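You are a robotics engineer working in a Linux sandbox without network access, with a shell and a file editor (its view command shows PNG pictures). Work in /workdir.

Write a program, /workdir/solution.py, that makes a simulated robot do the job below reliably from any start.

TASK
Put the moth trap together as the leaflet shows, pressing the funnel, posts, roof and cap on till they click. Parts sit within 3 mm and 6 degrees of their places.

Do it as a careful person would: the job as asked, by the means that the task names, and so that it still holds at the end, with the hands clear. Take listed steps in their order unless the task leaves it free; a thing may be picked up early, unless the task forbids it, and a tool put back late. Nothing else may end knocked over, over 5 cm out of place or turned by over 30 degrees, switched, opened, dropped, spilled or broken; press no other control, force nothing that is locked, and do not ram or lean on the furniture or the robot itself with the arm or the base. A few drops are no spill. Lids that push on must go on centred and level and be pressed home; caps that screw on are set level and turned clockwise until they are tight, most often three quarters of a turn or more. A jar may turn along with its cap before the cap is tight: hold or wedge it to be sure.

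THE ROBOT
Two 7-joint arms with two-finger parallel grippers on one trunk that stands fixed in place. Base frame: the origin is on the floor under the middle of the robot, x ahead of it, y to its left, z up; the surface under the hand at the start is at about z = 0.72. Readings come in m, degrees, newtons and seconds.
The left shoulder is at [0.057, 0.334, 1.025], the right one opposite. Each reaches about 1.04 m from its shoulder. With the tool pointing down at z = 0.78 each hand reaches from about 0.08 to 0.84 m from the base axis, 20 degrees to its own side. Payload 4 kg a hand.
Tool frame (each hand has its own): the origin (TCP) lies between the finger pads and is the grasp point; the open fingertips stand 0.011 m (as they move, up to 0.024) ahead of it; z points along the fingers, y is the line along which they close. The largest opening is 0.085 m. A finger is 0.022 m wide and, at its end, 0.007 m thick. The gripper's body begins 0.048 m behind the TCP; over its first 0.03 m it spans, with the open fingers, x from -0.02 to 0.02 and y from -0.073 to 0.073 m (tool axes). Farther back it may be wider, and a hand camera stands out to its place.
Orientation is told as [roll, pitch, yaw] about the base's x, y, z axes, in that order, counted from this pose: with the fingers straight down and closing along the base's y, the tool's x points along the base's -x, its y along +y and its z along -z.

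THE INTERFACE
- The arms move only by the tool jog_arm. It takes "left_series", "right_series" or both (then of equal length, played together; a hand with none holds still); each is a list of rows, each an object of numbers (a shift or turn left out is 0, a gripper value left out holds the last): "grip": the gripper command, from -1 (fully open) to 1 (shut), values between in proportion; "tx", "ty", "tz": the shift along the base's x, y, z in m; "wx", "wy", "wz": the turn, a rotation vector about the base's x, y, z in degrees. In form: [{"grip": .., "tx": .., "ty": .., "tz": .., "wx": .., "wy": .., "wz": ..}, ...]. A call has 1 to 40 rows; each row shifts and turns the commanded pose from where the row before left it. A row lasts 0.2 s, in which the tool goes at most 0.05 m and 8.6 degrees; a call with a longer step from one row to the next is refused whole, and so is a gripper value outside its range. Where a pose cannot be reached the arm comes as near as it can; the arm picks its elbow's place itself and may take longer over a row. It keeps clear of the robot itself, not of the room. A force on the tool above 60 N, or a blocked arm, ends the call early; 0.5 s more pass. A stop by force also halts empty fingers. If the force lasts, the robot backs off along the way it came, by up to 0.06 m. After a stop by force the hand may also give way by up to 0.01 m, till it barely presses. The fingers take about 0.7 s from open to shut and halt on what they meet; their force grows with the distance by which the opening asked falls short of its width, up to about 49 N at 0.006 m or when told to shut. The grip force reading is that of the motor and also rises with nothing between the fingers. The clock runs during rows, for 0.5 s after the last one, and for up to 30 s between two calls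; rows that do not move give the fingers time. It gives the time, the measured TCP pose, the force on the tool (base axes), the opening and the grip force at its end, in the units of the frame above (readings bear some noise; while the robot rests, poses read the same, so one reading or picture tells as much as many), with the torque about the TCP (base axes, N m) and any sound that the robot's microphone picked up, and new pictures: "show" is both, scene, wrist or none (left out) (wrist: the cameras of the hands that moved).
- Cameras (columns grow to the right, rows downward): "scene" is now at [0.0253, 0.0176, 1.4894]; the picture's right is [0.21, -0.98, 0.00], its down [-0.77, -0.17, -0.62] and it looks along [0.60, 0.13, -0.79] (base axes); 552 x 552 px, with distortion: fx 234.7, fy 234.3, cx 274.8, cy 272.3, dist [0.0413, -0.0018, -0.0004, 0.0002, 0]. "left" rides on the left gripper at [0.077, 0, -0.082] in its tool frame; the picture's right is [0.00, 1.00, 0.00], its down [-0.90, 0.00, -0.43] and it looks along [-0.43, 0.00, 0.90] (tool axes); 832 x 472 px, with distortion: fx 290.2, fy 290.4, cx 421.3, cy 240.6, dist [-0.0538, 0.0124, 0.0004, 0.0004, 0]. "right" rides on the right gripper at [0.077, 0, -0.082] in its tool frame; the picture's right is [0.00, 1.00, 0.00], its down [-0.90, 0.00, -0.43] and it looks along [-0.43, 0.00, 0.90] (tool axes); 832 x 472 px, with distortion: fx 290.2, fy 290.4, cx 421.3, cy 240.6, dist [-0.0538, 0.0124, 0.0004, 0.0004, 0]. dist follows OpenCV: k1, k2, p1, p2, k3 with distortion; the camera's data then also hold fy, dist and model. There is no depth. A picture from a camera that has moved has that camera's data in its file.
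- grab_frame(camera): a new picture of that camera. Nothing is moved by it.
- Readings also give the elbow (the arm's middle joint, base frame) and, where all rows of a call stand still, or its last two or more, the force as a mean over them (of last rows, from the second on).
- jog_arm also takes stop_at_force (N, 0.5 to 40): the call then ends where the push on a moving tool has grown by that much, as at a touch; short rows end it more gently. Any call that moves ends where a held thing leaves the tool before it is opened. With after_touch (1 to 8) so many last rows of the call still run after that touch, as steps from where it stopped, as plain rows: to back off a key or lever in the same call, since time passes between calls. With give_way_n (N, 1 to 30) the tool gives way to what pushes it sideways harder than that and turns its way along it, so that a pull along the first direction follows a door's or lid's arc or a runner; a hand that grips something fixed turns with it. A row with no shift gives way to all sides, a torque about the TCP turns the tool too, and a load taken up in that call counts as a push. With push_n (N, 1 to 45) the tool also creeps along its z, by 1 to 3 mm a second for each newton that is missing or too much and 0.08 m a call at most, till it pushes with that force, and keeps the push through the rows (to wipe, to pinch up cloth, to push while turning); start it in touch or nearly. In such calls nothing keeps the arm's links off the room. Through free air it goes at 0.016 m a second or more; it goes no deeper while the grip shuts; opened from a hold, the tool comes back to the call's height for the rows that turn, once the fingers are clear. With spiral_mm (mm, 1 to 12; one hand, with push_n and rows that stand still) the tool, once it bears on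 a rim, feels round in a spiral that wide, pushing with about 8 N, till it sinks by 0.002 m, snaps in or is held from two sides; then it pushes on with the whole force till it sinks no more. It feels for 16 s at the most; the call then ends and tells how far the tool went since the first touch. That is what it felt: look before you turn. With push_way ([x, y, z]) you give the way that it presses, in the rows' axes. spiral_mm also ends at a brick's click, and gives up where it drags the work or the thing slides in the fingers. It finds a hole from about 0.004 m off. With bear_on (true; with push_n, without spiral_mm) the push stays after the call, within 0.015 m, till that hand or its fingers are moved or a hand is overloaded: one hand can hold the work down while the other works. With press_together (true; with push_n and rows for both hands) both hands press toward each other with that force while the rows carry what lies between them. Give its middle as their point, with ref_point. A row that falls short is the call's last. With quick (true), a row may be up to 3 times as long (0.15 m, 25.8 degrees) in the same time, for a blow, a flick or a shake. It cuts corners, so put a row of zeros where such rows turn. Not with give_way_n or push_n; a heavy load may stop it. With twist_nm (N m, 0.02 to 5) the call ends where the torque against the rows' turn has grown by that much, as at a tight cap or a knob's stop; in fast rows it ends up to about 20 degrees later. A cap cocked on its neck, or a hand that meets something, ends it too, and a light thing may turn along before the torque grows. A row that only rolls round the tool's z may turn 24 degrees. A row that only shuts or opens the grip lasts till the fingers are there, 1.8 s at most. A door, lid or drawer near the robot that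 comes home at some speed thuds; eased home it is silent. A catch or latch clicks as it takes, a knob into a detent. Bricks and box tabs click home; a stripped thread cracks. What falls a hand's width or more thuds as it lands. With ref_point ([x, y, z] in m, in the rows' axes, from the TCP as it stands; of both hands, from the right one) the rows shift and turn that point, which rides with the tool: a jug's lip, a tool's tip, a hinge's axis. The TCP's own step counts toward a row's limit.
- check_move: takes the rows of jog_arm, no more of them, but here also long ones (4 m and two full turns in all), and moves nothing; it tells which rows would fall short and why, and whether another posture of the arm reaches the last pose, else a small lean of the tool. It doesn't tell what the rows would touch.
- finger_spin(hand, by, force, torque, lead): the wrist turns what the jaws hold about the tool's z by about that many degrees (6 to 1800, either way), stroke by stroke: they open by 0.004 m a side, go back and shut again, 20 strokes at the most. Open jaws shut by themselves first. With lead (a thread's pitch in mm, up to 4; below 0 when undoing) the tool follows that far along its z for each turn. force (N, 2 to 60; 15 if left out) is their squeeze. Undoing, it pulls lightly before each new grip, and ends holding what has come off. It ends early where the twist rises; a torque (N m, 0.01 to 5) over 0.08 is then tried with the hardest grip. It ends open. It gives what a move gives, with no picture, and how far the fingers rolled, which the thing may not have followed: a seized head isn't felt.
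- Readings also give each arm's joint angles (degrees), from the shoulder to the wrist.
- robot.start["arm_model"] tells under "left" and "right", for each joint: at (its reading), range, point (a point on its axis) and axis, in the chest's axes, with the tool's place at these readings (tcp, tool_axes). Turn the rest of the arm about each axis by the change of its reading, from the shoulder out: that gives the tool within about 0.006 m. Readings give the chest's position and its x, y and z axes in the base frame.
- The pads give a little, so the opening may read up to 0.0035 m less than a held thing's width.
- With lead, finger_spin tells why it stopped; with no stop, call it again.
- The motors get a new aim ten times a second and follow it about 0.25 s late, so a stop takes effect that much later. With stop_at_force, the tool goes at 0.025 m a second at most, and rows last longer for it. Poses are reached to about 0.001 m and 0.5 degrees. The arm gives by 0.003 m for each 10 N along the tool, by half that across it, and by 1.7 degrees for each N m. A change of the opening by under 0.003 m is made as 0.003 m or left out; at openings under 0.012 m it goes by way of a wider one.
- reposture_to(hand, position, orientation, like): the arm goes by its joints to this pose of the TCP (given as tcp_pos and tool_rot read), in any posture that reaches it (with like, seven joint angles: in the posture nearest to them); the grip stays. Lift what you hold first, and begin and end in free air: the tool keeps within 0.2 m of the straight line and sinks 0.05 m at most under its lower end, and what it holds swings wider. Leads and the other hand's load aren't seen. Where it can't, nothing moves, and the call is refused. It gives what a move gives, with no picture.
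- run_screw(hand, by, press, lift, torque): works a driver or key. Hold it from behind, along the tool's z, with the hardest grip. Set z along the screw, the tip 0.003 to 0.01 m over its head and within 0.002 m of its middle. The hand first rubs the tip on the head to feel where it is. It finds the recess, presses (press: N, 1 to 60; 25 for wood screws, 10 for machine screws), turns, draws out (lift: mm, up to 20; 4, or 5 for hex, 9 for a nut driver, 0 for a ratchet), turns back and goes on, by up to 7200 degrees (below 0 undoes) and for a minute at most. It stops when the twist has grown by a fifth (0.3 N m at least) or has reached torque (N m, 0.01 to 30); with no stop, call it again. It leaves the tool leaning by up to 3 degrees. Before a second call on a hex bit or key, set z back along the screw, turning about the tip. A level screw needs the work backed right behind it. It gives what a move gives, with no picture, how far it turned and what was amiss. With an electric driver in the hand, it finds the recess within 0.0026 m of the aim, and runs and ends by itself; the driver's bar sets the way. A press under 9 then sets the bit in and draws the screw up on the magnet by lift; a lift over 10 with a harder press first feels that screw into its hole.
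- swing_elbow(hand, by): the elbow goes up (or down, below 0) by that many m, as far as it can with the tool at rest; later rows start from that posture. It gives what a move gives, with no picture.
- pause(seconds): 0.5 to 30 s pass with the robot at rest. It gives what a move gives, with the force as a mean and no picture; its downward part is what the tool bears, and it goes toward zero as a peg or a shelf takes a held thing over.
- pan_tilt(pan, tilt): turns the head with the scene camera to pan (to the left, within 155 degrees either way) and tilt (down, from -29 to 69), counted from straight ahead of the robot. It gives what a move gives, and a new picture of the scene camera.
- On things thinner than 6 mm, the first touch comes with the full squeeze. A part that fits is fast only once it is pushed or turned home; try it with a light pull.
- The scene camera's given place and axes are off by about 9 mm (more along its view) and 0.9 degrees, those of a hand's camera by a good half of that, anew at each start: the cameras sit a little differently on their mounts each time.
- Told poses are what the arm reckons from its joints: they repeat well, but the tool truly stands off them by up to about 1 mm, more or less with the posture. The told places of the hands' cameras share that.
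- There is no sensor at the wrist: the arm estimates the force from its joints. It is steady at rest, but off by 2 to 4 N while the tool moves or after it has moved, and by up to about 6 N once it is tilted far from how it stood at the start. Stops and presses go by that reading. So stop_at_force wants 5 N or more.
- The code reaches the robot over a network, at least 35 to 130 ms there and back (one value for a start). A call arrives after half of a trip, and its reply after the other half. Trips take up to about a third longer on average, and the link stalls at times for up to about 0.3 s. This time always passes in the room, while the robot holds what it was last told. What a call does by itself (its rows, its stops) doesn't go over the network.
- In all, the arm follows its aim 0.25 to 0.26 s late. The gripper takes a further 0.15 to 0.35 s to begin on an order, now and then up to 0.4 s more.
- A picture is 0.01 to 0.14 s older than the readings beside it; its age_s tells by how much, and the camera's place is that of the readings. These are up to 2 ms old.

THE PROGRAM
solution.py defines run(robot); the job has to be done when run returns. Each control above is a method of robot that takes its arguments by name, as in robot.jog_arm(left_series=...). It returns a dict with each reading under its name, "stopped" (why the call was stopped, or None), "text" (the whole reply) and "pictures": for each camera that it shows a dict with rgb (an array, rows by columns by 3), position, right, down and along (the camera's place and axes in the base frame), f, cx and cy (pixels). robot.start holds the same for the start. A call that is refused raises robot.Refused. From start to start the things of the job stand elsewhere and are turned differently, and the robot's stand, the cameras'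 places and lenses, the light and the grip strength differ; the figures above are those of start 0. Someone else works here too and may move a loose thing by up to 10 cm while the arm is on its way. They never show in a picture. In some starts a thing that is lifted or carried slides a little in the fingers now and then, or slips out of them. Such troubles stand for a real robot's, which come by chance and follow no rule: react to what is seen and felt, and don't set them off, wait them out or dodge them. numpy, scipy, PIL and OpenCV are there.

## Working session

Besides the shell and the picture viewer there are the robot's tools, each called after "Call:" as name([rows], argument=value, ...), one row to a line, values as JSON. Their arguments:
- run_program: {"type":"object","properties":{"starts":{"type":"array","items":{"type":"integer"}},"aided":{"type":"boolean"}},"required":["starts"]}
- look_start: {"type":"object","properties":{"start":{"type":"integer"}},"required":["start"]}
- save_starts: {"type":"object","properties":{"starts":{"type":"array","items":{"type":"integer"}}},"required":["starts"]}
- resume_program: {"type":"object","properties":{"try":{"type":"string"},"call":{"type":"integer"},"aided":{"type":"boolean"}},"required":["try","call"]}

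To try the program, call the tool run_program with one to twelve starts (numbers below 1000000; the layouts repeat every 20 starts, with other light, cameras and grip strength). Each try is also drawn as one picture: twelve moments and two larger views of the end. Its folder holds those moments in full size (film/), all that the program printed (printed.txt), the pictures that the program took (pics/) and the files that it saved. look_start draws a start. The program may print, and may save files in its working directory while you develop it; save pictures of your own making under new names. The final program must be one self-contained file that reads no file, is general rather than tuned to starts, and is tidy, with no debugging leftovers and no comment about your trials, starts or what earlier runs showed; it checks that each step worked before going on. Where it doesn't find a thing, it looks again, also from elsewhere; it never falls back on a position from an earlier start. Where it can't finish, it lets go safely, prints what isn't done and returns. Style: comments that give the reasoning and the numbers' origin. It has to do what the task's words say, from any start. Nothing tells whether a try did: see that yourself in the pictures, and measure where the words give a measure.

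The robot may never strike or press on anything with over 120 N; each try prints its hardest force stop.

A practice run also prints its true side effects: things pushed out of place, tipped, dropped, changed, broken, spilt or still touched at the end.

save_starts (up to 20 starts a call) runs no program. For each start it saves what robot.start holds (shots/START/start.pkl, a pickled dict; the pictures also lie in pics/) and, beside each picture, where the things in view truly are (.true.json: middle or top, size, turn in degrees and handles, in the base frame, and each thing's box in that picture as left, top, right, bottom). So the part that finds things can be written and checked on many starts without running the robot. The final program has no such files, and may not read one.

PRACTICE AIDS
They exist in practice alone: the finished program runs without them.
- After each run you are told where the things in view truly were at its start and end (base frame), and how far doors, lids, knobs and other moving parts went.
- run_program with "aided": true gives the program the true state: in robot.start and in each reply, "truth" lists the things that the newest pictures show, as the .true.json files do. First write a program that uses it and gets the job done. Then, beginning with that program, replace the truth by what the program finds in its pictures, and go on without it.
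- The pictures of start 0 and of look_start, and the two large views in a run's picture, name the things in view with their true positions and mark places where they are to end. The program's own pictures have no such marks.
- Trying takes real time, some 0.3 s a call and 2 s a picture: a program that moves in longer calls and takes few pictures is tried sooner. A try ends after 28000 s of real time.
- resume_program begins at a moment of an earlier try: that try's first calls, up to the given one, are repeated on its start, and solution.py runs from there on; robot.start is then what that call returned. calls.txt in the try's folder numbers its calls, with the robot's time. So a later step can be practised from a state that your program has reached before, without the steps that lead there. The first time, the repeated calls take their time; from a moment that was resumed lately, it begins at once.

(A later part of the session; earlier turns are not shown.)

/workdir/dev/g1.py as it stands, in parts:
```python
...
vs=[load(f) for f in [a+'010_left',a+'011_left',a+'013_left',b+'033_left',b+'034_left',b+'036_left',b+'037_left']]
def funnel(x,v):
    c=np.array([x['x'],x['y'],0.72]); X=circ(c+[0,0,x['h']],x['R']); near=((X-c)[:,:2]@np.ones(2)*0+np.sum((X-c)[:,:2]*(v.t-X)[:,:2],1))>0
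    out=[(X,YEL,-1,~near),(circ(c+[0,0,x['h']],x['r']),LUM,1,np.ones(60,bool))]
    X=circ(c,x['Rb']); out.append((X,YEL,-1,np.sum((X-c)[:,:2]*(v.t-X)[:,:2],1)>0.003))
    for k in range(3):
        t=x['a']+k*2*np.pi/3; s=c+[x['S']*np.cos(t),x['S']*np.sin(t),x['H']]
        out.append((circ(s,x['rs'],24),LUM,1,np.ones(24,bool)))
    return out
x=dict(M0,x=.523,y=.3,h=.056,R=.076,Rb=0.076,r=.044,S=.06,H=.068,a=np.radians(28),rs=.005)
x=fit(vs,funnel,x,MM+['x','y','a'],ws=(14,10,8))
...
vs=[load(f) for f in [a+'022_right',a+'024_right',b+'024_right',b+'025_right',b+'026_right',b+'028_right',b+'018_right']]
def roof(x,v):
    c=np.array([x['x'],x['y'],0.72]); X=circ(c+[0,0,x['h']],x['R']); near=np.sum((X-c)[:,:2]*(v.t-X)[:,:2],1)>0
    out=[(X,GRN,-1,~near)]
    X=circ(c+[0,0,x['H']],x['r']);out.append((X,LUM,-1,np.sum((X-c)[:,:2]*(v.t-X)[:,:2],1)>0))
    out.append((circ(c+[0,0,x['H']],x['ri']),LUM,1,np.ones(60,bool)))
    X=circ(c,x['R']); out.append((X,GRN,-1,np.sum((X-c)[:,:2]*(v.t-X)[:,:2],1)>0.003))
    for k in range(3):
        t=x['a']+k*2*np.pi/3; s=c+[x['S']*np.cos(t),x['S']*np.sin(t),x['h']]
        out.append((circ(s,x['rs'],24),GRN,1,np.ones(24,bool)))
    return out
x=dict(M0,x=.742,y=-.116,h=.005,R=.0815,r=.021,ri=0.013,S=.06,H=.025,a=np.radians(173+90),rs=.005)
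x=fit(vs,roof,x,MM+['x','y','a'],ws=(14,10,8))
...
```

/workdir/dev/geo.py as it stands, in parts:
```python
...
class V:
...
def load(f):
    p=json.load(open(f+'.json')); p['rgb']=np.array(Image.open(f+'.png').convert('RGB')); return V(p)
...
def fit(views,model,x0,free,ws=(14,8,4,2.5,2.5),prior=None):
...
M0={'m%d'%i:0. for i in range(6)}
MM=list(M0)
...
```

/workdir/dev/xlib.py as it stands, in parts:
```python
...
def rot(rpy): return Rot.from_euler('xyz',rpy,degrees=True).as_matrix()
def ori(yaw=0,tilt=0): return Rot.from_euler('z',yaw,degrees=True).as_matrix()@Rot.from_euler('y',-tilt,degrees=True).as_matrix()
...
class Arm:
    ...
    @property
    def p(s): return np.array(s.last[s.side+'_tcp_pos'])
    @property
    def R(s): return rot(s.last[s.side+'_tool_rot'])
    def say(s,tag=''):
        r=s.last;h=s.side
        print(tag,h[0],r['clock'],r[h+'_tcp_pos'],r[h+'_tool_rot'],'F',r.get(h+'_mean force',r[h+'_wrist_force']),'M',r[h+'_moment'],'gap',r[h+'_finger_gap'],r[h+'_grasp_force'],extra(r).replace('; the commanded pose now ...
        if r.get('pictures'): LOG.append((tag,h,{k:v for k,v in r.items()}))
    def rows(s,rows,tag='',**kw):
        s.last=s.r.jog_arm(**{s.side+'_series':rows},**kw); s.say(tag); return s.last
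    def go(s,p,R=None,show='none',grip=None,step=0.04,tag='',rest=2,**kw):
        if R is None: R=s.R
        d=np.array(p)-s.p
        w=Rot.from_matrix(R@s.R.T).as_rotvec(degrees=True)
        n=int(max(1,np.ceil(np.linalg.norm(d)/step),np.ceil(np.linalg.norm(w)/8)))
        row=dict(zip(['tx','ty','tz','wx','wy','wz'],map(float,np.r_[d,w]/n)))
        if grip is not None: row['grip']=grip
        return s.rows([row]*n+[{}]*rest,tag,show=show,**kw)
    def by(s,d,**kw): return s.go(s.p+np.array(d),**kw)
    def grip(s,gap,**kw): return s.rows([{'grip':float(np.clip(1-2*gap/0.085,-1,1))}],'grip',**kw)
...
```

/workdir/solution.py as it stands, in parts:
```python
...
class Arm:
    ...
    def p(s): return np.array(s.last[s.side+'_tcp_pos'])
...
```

```bash
cd /workdir/dev; cat > g3.py <<'E'
from geo import *
import xlib
src=open('g1.py').read()
exec(src[src.index('def funnel'):src.index('x=dict(M0,x=.523')]); exec(src[src.index('def roof'):src.index('x=dict(M0,x=.742')])
log=pickle.load(open('/workdir/runs/004_start0/log.pkl','rb'))
for mode in ('told','tcp'):
  for name,f,pk in (('funnel',funnel,'xl.pkl'),('roof',roof,'xr.pkl')):
    vs=[]
    for tag,h,r in log:
        if tag!=name: continue
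        v=V(r['pictures'][h])
        if mode=='tcp':
            Rt=xlib.rot(r[h+'_tool_rot'])@xlib.R0; a=np.radians(25.47)
            v.R=Rt@np.array([[0,1,0],[-np.cos(a),0,-np.sin(a)],[-np.sin(a),0,np.cos(a)]]).T; v.t=r[h+'_tcp_pos']+Rt@[.077,0,-.082]
        vs.append(v)
    if name=='roof': vs=vs[1:]
    print(mode,name); fit(vs,f,pickle.load(open(pk,'rb')),MM+['x','y','a'],ws=(6,4,3,2.5))
E
python3 g3.py | grep -v ":+\|:-"; cd ..; cat > dev/e7.py <<'E'
def run(robot):
    L=Arm(robot,'left');R=Arm(robot,'right')
    r=robot.check_move(left_series=[{'tx':0.3,'wz':-60},{'tx':0.3}]); print({k:v for k,v in r.items() if k not in robot.start or k in('text','stopped')})
    r=robot.check_move(left_series=[{'tx':0.05,'wz':200},{'tz':0.01}]); print({k:v for k,v in r.items() if k not in robot.start or k in('text','stopped')})
    L.go([0.42,0.36,0.8],ori(20),grip=1)
    L.by([0,0,-0.07],stop_at_force=6,tag='touch')
    L.rows([{}]*3,'still')
    for i in range(5): r=L.rows([{'tz':-0.0015}]*2+[{}]*2,'deeper')
    L.rows([{}]*3,'still')
    L.rows([{'tz':0.005}]*3+[{}]*2,'back')
    L.rows([{'tz':0.005}]*2+[{}]*2,'up')
    L.by([0,0,-0.03],stop_at_force=6,tag='touch')
    r=L.rows([{}]*10,'push',push_n=45);print([k for k in r if k not in robot.start])
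    L.rows([{}]*3,'still')
    for i in range(4): L.rows([{'tz':0.002}]*2+[{}]*2,'up')
    L.by([0,0,0.02],tag='up')
    for g in (0.015,0.04,0.06,0.085):
        L.grip(g)
        L.by([0,0,-0.04],stop_at_force=6,tag='touch');L.by([0,0,0.015])
E
cat dev/xlib.py dev/e7.py > solution.py
```

```text
told funnel
{'m0': 0.00024, 'm1': 6e-05, 'm2': -0.00392, 'm3': 0.00823, 'm4': 0.00055, 'm5': 0.00342, 'x': 0.5237, 'y': 0.30023, 'a': 0.4891} cost 21.29079267381549
told roof
{'m0': 0.00721, 'm1': -0.00015, 'm2': 0.00358, 'm3': 0.00481, 'm4': -0.00043, 'm5': -0.00253, 'x': 0.74105, 'y': -0.11635, 'a': 4.58658} cost 30.969137399145648
tcp funnel
{'m0': 0.00083, 'm1': 0.0001, 'm2': -0.00382, 'm3': 0.00747, 'm4': -0.00239, 'm5': 0.00799, 'x': 0.52254, 'y': 0.30043, 'a': 0.48257} cost 21.554711087766485
tcp roof
{'m0': 0.0073, 'm1': 0.00013, 'm2': 0.00409, 'm3': 0.00435, 'm4': 0.00071, 'm5': -0.00388, 'x': 0.74158, 'y': -0.11648, 'a': 4.58732} cost 31.88748658426503
```

Call:
run_program(starts=[3])

```text
start 3: the program ran to its end; ended at 49 s after 33 calls; force stops 0; side effects: none; picture: runs/010_start3/film.png
truly, at the start (base frame, m): trap bucket middle [0.428, -0.123, 0.77], turned 108.0 degrees; lure cage middle [0.664, -0.001, 0.756], turned 171.0 degrees; trap funnel middle [0.567, 0.153, 0.754], turned 93.0 degrees; trap post middle [0.43, -0.298, 0.758], turned -74.0 degrees; trap post middle [0.444, -0.347, 0.758], turned -74.0 degrees; trap post middle [0.457, -0.395, 0.758], turned -74.0 degrees; trap roof middle [0.676, -0.326, 0.733], turned -90.0 degrees; cage cap middle [0.425, 0.016, 0.728], turned -180.0 degrees; post rack middle [0.444, -0.347, 0.73], turned -74.0 degrees; cage stand middle [0.54, 0.28, 0.733], turned -90.0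 degrees
truly, at the end (base frame, m): trap bucket middle [0.428, -0.123, 0.77], turned 108.0 degrees; lure cage middle [0.664, -0.001, 0.756], turned 171.0 degrees; trap funnel middle [0.567, 0.153, 0.754], turned 93.0 degrees; trap post middle [0.43, -0.298, 0.758], turned -74.0 degrees; trap post middle [0.444, -0.347, 0.758], turned -74.0 degrees; trap post middle [0.457, -0.395, 0.758], turned -74.0 degrees; trap roof middle [0.676, -0.326, 0.733], turned -90.0 degrees; cage cap middle [0.425, 0.016, 0.728], turned -180.0 degrees; cage stand middle [0.54, 0.28, 0.733], turned -90.0 degrees; post rack middle [0.444, -0.347, 0.73], turned -74.0 degrees
6, 0.7437] [0.0, 0.0, 19.8] F [0.4, -3.8, 0.0] M [0.46, 0.16, -0.02] gap 0.0 43.2 stopped in row 1 (left hand): force
push l 23.4 [0.4196, 0.36, 0.7436] [0.0, 0.0, 19.8] F [-6.86, -3.86, 38.32] M [0.42, 0.49, 0.0] gap 0.0 43.2 
['left_mean force', 'right_mean force', "left joints allow a turn about the tool's z of"]
still l 24.6 [0.4196, 0.36, 0.7436] [0.0, 0.0, 19.8] F [-7.98, -3.88, 45.04] M [0.42, 0.49, 0.01] gap 0.0 42.9 
up l 26.1 [0.4198, 0.3605, 0.7436] [0.0, 0.0, 19.9] F [-8.6, -3.33, 37.24] M [0.31, 0.04, 0.0] gap 0.0 43.4 
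up l 27.5 [0.4198, 0.3605, 0.7436] [0.0, 0.0, 19.8] F [-6.96, -3.3, 27.78] M [0.31, -0.04, -0.02] gap 0.0 43.4 
up l 28.9 [0.4198, 0.3605, 0.7437] [0.0, 0.0, 19.8] F [-5.26, -3.29, 18.13] M [0.34, -0.11, -0.03] gap 0.0 43.5 
up l 30.4 [0.4198, 0.3605, 0.7437] [0.0, 0.0, 19.8] F [-3.46, -3.28, 8.61] M [0.34, -0.18, -0.06] gap 0.0 43.6 
up l 31.6 [0.4197, 0.3602, 0.7603] [-0.1, 0.0, 19.8] F [-0.36, -2.94, -2.16] M [0.39, 0.04, -0.15] gap 0.0 44.0 
grip l 32.9 [0.4197, 0.3602, 0.7603] [-0.1, 0.0, 19.8] F [-0.16, -3.25, -2.8] M [0.39, 0.04, -0.15] gap 0.0147 0.0 
touch l 34.5 [0.4198, 0.3602, 0.7441] [0.0, 0.0, 19.9] F [-0.4, -2.9, -1.1] M [0.36, 0.03, 0.03] gap 0.0147 0.1 stopped in row 2 (left hand): force
 l 35.8 [0.4194, 0.3603, 0.759] [-0.1, 0.0, 19.8] F [-0.81, -3.01, -2.43] M [0.48, -0.09, -0.09] gap 0.0147 0.0 
grip l 37.2 [0.4193, 0.3603, 0.7589] [-0.1, 0.0, 19.8] F [-0.78, -3.08, -2.77] M [0.48, -0.09, -0.08] gap 0.0399 0.0 
touch l 38.9 [0.4195, 0.3605, 0.7423] [0.0, 0.0, 19.8] F [-0.7, -2.3, -0.2] M [0.19, 0.0, 0.0] gap 0.0399 0.1 stopped in row 2 (left hand): force
 l 40.1 [0.4198, 0.3602, 0.7573] [-0.1, 0.0, 19.9] F [-0.58, -2.12, -2.62] M [0.19, 0.04, -0.08] gap 0.0399 0.0 
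grip l 41.4 [0.4198, 0.3602, 0.7573] [-0.1, 0.0, 19.8] F [-0.6, -1.84, -3.24] M [0.19, 0.03, -0.09] gap 0.0598 0.1 
touch l 43.1 [0.4203, 0.3601, 0.7389] [0.0, 0.0, 19.9] F [-1.3, -4.5, -2.0] M [0.47, -0.07, 0.09] gap 0.0598 0.1 stopped in row 2 (left hand): force
 l 44.4 [0.4196, 0.3605, 0.7538] [-0.1, 0.0, 19.8] F [-0.83, -2.94, -1.95] M [0.47, 0.05, -0.14] gap 0.0598 0.0 
grip l 45.9 [0.4196, 0.3605, 0.7537] [-0.1, 0.0, 19.8] F [-0.44, -3.23, -2.48] M [0.47, 0.03, -0.15] gap 0.0847 0.0 
touch l 47.8 [0.4193, 0.3606, 0.7307] [0.0, 0.0, 19.8] F [-0.6, -2.6, 0.4] M [0.32, -0.04, -0.14] gap 0.0851 0.4 stopped in row 2 (left hand): force
 l 49.0 [0.4198, 0.3606, 0.7453] [-0.1, 0.0, 19.9] F [-0.32, -3.25, -1.53] M [0.33, 0.06, -0.09] gap 0.0847 0.0
```

```bash
cd /workdir; head -16 runs/010_start3/printed.txt | cut -c1-700
```

```text
{'stopped': None, 'text': 'left hand would fall short: row 1, 2 (row 1: joint 7 at its end (1 is at the shoulder); short by 0.125 m and 25.0 degrees; no clear posture reaches the last pose from here)', 'left hand would fall short': 'row 1, 2 (row 1: joint 7 at its end (1 is at the shoulder); short by 0.125 m and 25.0 degrees; no clear posture reaches the last pose from here)'}
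{'stopped': None, 'text': 'every row is in reach', 'every row is in reach': ''}
 l 3.3 [0.4193, 0.3606, 0.7999] [-0.1, 0.3, 19.9] F [0.24, -1.68, -1.56] M [0.3, 0.12, -0.04] gap 0.0 43.5 
touch l 6.6 [0.4195, 0.36, 0.7439] [-0.1, 0.3, 19.8] F [-1.3, -1.6, -1.0] M [0.17, -0.01, 0.02] gap 0.0 43.5 stopped in row 2 (left hand): force
still l 7.8 [0.4196, 0.36, 0.7439] [-0.1, 0.3, 19.8] F [-1.12, -1.54, -1.5] M [0.16, -0.01, 0.02] gap 0.0 43.3 
deeper l 9.2 [0.4196, 0.36, 0.7438] [-0.1, 0.1, 19.8] F [-2.72, -1.72, 5.67] M [0.19, -0.02, 0.02] gap 0.0 43.8 
deeper l 10.7 [0.4196, 0.36, 0.7438] [-0.1, 0.1, 19.8] F [-4.04, -1.73, 12.86] M [0.2, 0.02, 0.03] gap 0.0 43.4 
deeper l 12.1 [0.4196, 0.36, 0.7438] [0.0, 0.1, 19.8] F [-5.42, -1.72, 20.15] M [0.17, 0.07, 0.03] gap 0.0 43.5 
deeper l 13.6 [0.4195, 0.3599, 0.7437] [0.0, 0.0, 19.8] F [-6.62, -1.68, 27.42] M [0.14, 0.2, 0.01] gap 0.0 43.4 
deeper l 15.0 [0.4195, 0.3599, 0.7437] [0.0, 0.0, 19.8] F [-7.89, -1.64, 34.6] M [0.12, 0.25, 0.01] gap 0.0 43.2 
still l 16.3 [0.4195, 0.3599, 0.7437] [0.0, 0.0, 19.8] F [-7.88, -1.62, 34.59] M [0.12, 0.26, 0.01] gap 0.0 43.1 
back l 17.9 [0.4196, 0.3599, 0.7438] [-0.1, 0.0, 19.8] F [-0.17, -2.11, -1.44] M [0.26, 0.12, 0.02] gap 0.0 43.3 
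up l 19.4 [0.4196, 0.3599, 0.7535] [0.0, 0.0, 19.8] F [-1.38, -2.97, -1.94] M [0.42, -0.14, -0.21] gap 0.0 43.3 
touch l 20.8 [0.4197, 0.36, 0.7437] [0.0, 0.0, 19.8] F [0.4, -3.8, 0.0] M [0.46, 0.16, -0.02] gap 0.0 43.2 stopped in row 1 (left hand): force
push l 23.4 [0.4196, 0.36, 0.7436] [0.0, 0.0, 19.8] F [-6.86, -3.86, 38.32] M [0.42, 0.49, 0.0] gap 0.0 43.2 
['left_mean force', 'right_mean force', "left joints allow a turn about the tool's z of"]
```

```bash
cd /workdir
mkdir -p src; cat > src/a_head.py <<'E'
"""Put the moth trap together: bucket, funnel, three posts, roof, lure cage, cap.

Parts are found by fitting models of their round outlines to the hand cameras' pictures. Just
before a part goes in, both it and the trap are measured again, because the trap slides easily
and a part may have shifted in the fingers. Lengths are in m, angles in degrees, forces in N.
"""
import itertools

import cv2
import numpy as np
from numpy.linalg import inv, norm
from scipy.ndimage import gaussian_filter1d
from scipy.spatial.transform import Rotation

TABLE = 0.72                        # height of the work top, as the task gives it
UP = np.array([0.0, 0.0, 1.0])
DOWNWARD = np.diag([-1.0, 1.0, -1.0])       # the tool's axes at roll = pitch = yaw = 0


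class Setback(Exception):
    """A step did not work, but it can be begun again after a fresh look."""


class Lost(Setback):
    """The part has left the fingers."""


# ---------------------------------------------------------------------------------- poses

def pose(rotation=np.eye(3), place=(0, 0, 0)):
    T = np.eye(4)
    T[:3, :3], T[:3, 3] = rotation, place
    return T


def shift(*place):
    return pose(place=place)


def rotation(vector):
    return cv2.Rodrigues(np.radians(np.asarray(vector, float)))[0]


def turn(x=0.0, y=0.0, z=0.0):
    return pose(rotation([x, y, z]))


def rotation_vector(R):
    return Rotation.from_matrix(R).as_rotvec(degrees=True)


def apply(T, points):
    return np.asarray(points) @ T[:3, :3].T + T[:3, 3]


def unit(v):
    return v / np.maximum(norm(v, axis=-1, keepdims=True), 1e-12)


def angle_between(a, b):
    return np.degrees(np.arccos(np.clip(unit(a) @ unit(b), -1, 1)))


def swing(a, b):
    """Rotation vector of the shortest turn from direction a to direction b."""
    axis = np.cross(a, b)
    return (unit(axis) if norm(axis) > 1e-9 else np.array([1.0, 0, 0])) * angle_between(a, b)


def heading(v):
    return np.degrees(np.arctan2(v[1], v[0]))


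def wrapped(angle, period=360):
    return (angle + period / 2) % period - period / 2


def tool_pose(place, yaw, lean=(0, 0, 0)):
    return pose(rotation(lean) @ rotation([0, 0, yaw]) @ DOWNWARD, place)


def yaw_and_lean(T):
    """The inverse of tool_pose."""
    lean = swing(-UP, T[:3, 2])
    return heading((rotation(-lean) @ T[:3, :3] @ DOWNWARD)[:, 0]), lean


E
cat > dev/e8.py <<'E'
import pickle
def run(robot):
    out=[]; last=robot.start
    print([np.round(last[h+'_joint angles']).tolist() for h in('left','right')])
    def go(h,T,show='wrist'):
        nonlocal last
        A=pose(Rotation.from_euler('xyz',last[h+'_tool_rot'],degrees=True).as_matrix()@DOWNWARD,last[h+'_tcp_pos'])
        d=T[:3,3]-A[:3,3];w=rotation_vector(T[:3,:3]@A[:3,:3].T);n=int(max(1,np.ceil(norm(d)/.04),np.ceil(norm(w)/8)))
        row=dict(zip(['tx','ty','tz','wx','wy','wz'],map(float,np.r_[d,w]/n)),grip=1)
        last=robot.jog_arm(**{h+'_series':[row]*n+[{}]},show=show)
        if 'short' in last['text']: print('SHORT',h,T[:3,3])
        if show!='none': out.append((h,{k:v for k,v in last.items()}))
    for h,s in(('left',1),('right',-1)):
        try: last=robot.reposture_to(hand=h,position=[0.36,s*0.42,1.05],orientation=[0,0,s*25],like=[-55,15,-60,115,20,65,150])
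        except robot.Refused as e: print(e)
        print(np.round(last[h+'_joint angles']).tolist(),last[h+'_elbow'],last['clock'])
    for h,s in(('left',1),('right',-1)):
        for p,y in(((.36,.22,1.08),10),((.57,.12,1.04),5),((.58,.36,1.04),25)):
            go(h,tool_pose((p[0],s*p[1],p[2]),s*y))
        go(h,tool_pose((.36,s*.42,1.05),s*25),'none')
    pickle.dump(out,open('log.pkl','wb'))
E
cat src/a_head.py dev/e8.py > solution.py; python3 -c "
import pickle,numpy as np
for s in range(20):
    r=pickle.load(open(f'shots/{s}/start.pkl','rb')); print(s,np.round(r['left_joint angles']),np.round(r['right_joint angles']))
" | head -20
```

```text
0 [-37.  29. -68.  90.  27.  79. 146.] [  0.  19. -38.  79.  11.  86. 143.]
1 [  9.  35. -32.  70.  18.  80. 141.] [  28.   26.   51.   91.  -21.   72. -154.]
2 [  3.  29. -28.  79.  14.  75. 149.] [-38.  38. -82.  90.  38.  84. 135.]
3 [ 20.  24. -20.  75.   8.  83. 140.] [118. -34.  80.  92.  34.  94. 143.]
4 [ -6.  28. -39.  76.  17.  82. 148.] [-16.  30. -52.  79.  23.  82. 144.]
5 [ 22.  24. -18.  70.   7.  88. 140.] [117. -40.  76.  96.  38.  94. 138.]
6 [-10.  28. -41.  85.  19.  74. 147.] [-24.  33. -63.  87.  30.  78. 139.]
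7 [  6.  20. -31.  81.  10.  82. 143.] [-28.  30. -65.  83.  27.  84. 143.]
8 [  8.  23. -33.  82.  12.  79. 139.] [  35.   37.   74.   89.  -36.   82. -139.]
9 [ -4.  22. -27.  80.  10.  80. 156.] [ -6.  19. -44.  85.  13.  81. 142.]
10 [ 42.  22.  -4.  89.   2.  69. 133.] [  11.   29.   51.   78.  -22.   84. -141.]
11 [  5.  18. -29.  82.   9.  82. 145.] [-26.  33. -67.  81.  30.  85. 140.]
12 [ 18.  24. -22.  80.   9.  78. 140.] [  38.   21.   63.   95.  -19.   76. -152.]
13 [ -0.  33. -38.  77.  20.  77. 142.] [  25.   28.   60.   85.  -25.   81. -144.]
14 [ 42.  20.  -4.  85.   1.  75. 134.] [  24.   30.   57.   78.  -25.   86. -148.]
15 [ 21.  35. -19.  50.  11.  95. 145.] [-40.  39. -70.  82.  37.  84. 150.]
16 [-18.  22. -61.  83.  19.  86. 137.] [-30.  34. -68.  89.  32.  78. 139.]
17 [ 26.  42. -23.  41.  15.  99. 139.] [120. -34.  82.  90.  33.  94. 144.]
18 [-22.  40. -70.  85.  38.  81. 131.] [-23.  13. -52.  88.  10.  84. 151.]
19 [ -8.  22. -32.  79.  11.  82. 156.] [-22.  32. -63.  80.  28.  84. 140.]
```

Call:
run_program(starts=[1,15], aided=true)

```text
start 1: the program ran to its end; ended at 38 s after 10 calls; force stops 0; side effects: none; picture: runs/011_start1/film.png
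truly, at the start (base frame, m): trap bucket middle [0.73, -0.154, 0.77], turned -113.0 degrees; lure cage middle [0.792, 0.211, 0.756], turned 122.0 degrees; trap funnel middle [0.61, 0.067, 0.754], turned -64.0 degrees; trap post middle [0.444, -0.169, 0.758], turned -76.0 degrees; trap post middle [0.456, -0.218, 0.758], turned -76.0 degrees; trap post middle [0.468, -0.266, 0.758], turned -76.0 degrees; trap roof middle [0.649, -0.396, 0.733], turned -155.0 degrees; cage cap middle [0.78, 0.053, 0.728], turned -66.0 degrees; post rack middle [0.456, -0.218, 0.73], turned -76.0 degrees; cage stand middle [0.59, 0.33, 0.733], turned -90.0 degrees
truly, at the end (base frame, m): trap bucket middle [0.73, -0.154, 0.77], turned -113.0 degrees; lure cage middle [0.792, 0.211, 0.756], turned 122.0 degrees; trap funnel middle [0.61, 0.067, 0.754], turned -64.0 degrees; trap post middle [0.444, -0.169, 0.758], turned -76.0 degrees; trap post middle [0.456, -0.218, 0.758], turned -76.0 degrees; trap post middle [0.468, -0.266, 0.758], turned -76.0 degrees; trap roof middle [0.649, -0.396, 0.733], turned -155.0 degrees; cage cap middle [0.78, 0.053, 0.728], turned -66.0 degrees; post rack middle [0.456, -0.218, 0.73], turned -76.0 degrees; cage stand middle [0.59, 0.33, 0.733], turned -90.0 degrees
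[[9.0, 35.0, -32.0, 70.0, 18.0, 80.0, 141.0], [28.0, 26.0, 51.0, 91.0, -21.0, 72.0, -154.0]]
[-68.0, 5.0, -55.0, 103.0, 4.0, 74.0, 168.0] [0.0639, 0.362, 1.4439] 4.3
[-71.0, 5.0, -57.0, 103.0, 4.0, 74.0, 168.0] [0.0621, -0.362, 1.444] 21.2

start 15: the program ran to its end; ended at 25 s after 10 calls; force stops 0; side effects: none; picture: runs/011_start15/film.png
truly, at the start (base frame, m): trap bucket middle [0.695, -0.089, 0.77], turned -107.0 degrees; lure cage middle [0.681, 0.442, 0.756], turned -54.0 degrees; trap funnel middle [0.552, 0.118, 0.754], turned -79.0 degrees; trap post middle [0.489, -0.182, 0.758], turned -61.0 degrees; trap post middle [0.513, -0.225, 0.758], turned -61.0 degrees; trap post middle [0.537, -0.269, 0.758], turned -61.0 degrees; trap roof middle [0.752, -0.357, 0.733], turned -80.0 degrees; cage cap middle [0.832, 0.041, 0.728], turned -142.0 degrees; post rack middle [0.513, -0.225, 0.73], turned -61.0 degrees
truly, at the end (base frame, m): trap bucket middle [0.695, -0.089, 0.77], turned -107.0 degrees; lure cage middle [0.681, 0.442, 0.756], turned -54.0 degrees; trap funnel middle [0.552, 0.118, 0.754], turned -79.0 degrees; trap post middle [0.489, -0.182, 0.758], turned -61.0 degrees; trap post middle [0.513, -0.225, 0.758], turned -61.0 degrees; trap post middle [0.537, -0.269, 0.758], turned -61.0 degrees; trap roof middle [0.752, -0.357, 0.733], turned -80.0 degrees; cage cap middle [0.832, 0.041, 0.728], turned -142.0 degrees; post rack middle [0.513, -0.225, 0.73], turned -61.0 degrees; cage stand middle [0.64, 0.33, 0.733], turned -90.0 degrees
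[[21.0, 35.0, -19.0, 50.0, 11.0, 95.0, 145.0], [-40.0, 39.0, -70.0, 82.0, 37.0, 84.0, 150.0]]
[-68.0, 4.0, -54.0, 103.0, 4.0, 74.0, 168.0] [0.063, 0.3582, 1.4451] 4.8
[-71.0, 5.0, -58.0, 103.0, 4.0, 74.0, 167.0] [0.0619, -0.3611, 1.4449] 7.3
```

```bash
cd /workdir && ls && ls src dev && cat src/a_head.py
```

```text
dev
pics
runs
shots
solution.py
src
start0
tab.py
tab.txt
dev:
chk.py
e2.py
e3.py
e4.py
e5.py
e6.py
e7.py
e8.py
g1.py
g2.py
g3.py
geo.py
mont.py
xl.pkl
xlib.py
xr.pkl

src:
a_head.py
"""Put the moth trap together: bucket, funnel, three posts, roof, lure cage, cap.

Parts are found by fitting models of their round outlines to the hand cameras' pictures. Just
before a part goes in, both it and the trap are measured again, because the trap slides easily
and a part may have shifted in the fingers. Lengths are in m, angles in degrees, forces in N.
"""
import itertools

import cv2
import numpy as np
from numpy.linalg import inv, norm
from scipy.ndimage import gaussian_filter1d
from scipy.spatial.transform import Rotation

TABLE = 0.72                        # height of the work top, as the task gives it
UP = np.array([0.0, 0.0, 1.0])
DOWNWARD = np.diag([-1.0, 1.0, -1.0])       # the tool's axes at roll = pitch = yaw = 0


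class Setback(Exception):
    """A step did not work, but it can be begun again after a fresh look."""


class Lost(Setback):
    """The part has left the fingers."""


# ---------------------------------------------------------------------------------- poses

def pose(rotation=np.eye(3), place=(0, 0, 0)):
    T = np.eye(4)
    T[:3, :3], T[:3, 3] = rotation, place
    return T


def shift(*place):
    return pose(place=place)


def rotation(vector):
    return cv2.Rodrigues(np.radians(np.asarray(vector, float)))[0]


def turn(x=0.0, y=0.0, z=0.0):
    return pose(rotation([x, y, z]))


def rotation_vector(R):
    return Rotation.from_matrix(R).as_rotvec(degrees=True)


def apply(T, points):
    return np.asarray(points) @ T[:3, :3].T + T[:3, 3]


def unit(v):
    return v / np.maximum(norm(v, axis=-1, keepdims=True), 1e-12)


def angle_between(a, b):
    return np.degrees(np.arccos(np.clip(unit(a) @ unit(b), -1, 1)))


def swing(a, b):
    """Rotation vector of the shortest turn from direction a to direction b."""
    axis = np.cross(a, b)
    return (unit(axis) if norm(axis) > 1e-9 else np.array([1.0, 0, 0])) * angle_between(a, b)


def heading(v):
    return np.degrees(np.arctan2(v[1], v[0]))


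def wrapped(angle, period=360):
    return (angle + period / 2) % period - period / 2


def tool_pose(place, yaw, lean=(0, 0, 0)):
    return pose(rotation(lean) @ rotation([0, 0, yaw]) @ DOWNWARD, place)


def yaw_and_lean(T):
    """The inverse of tool_pose."""
    lean = swing(-UP, T[:3, 2])
    return heading((rotation(-lean) @ T[:3, :3] @ DOWNWARD)[:, 0]), lean
```

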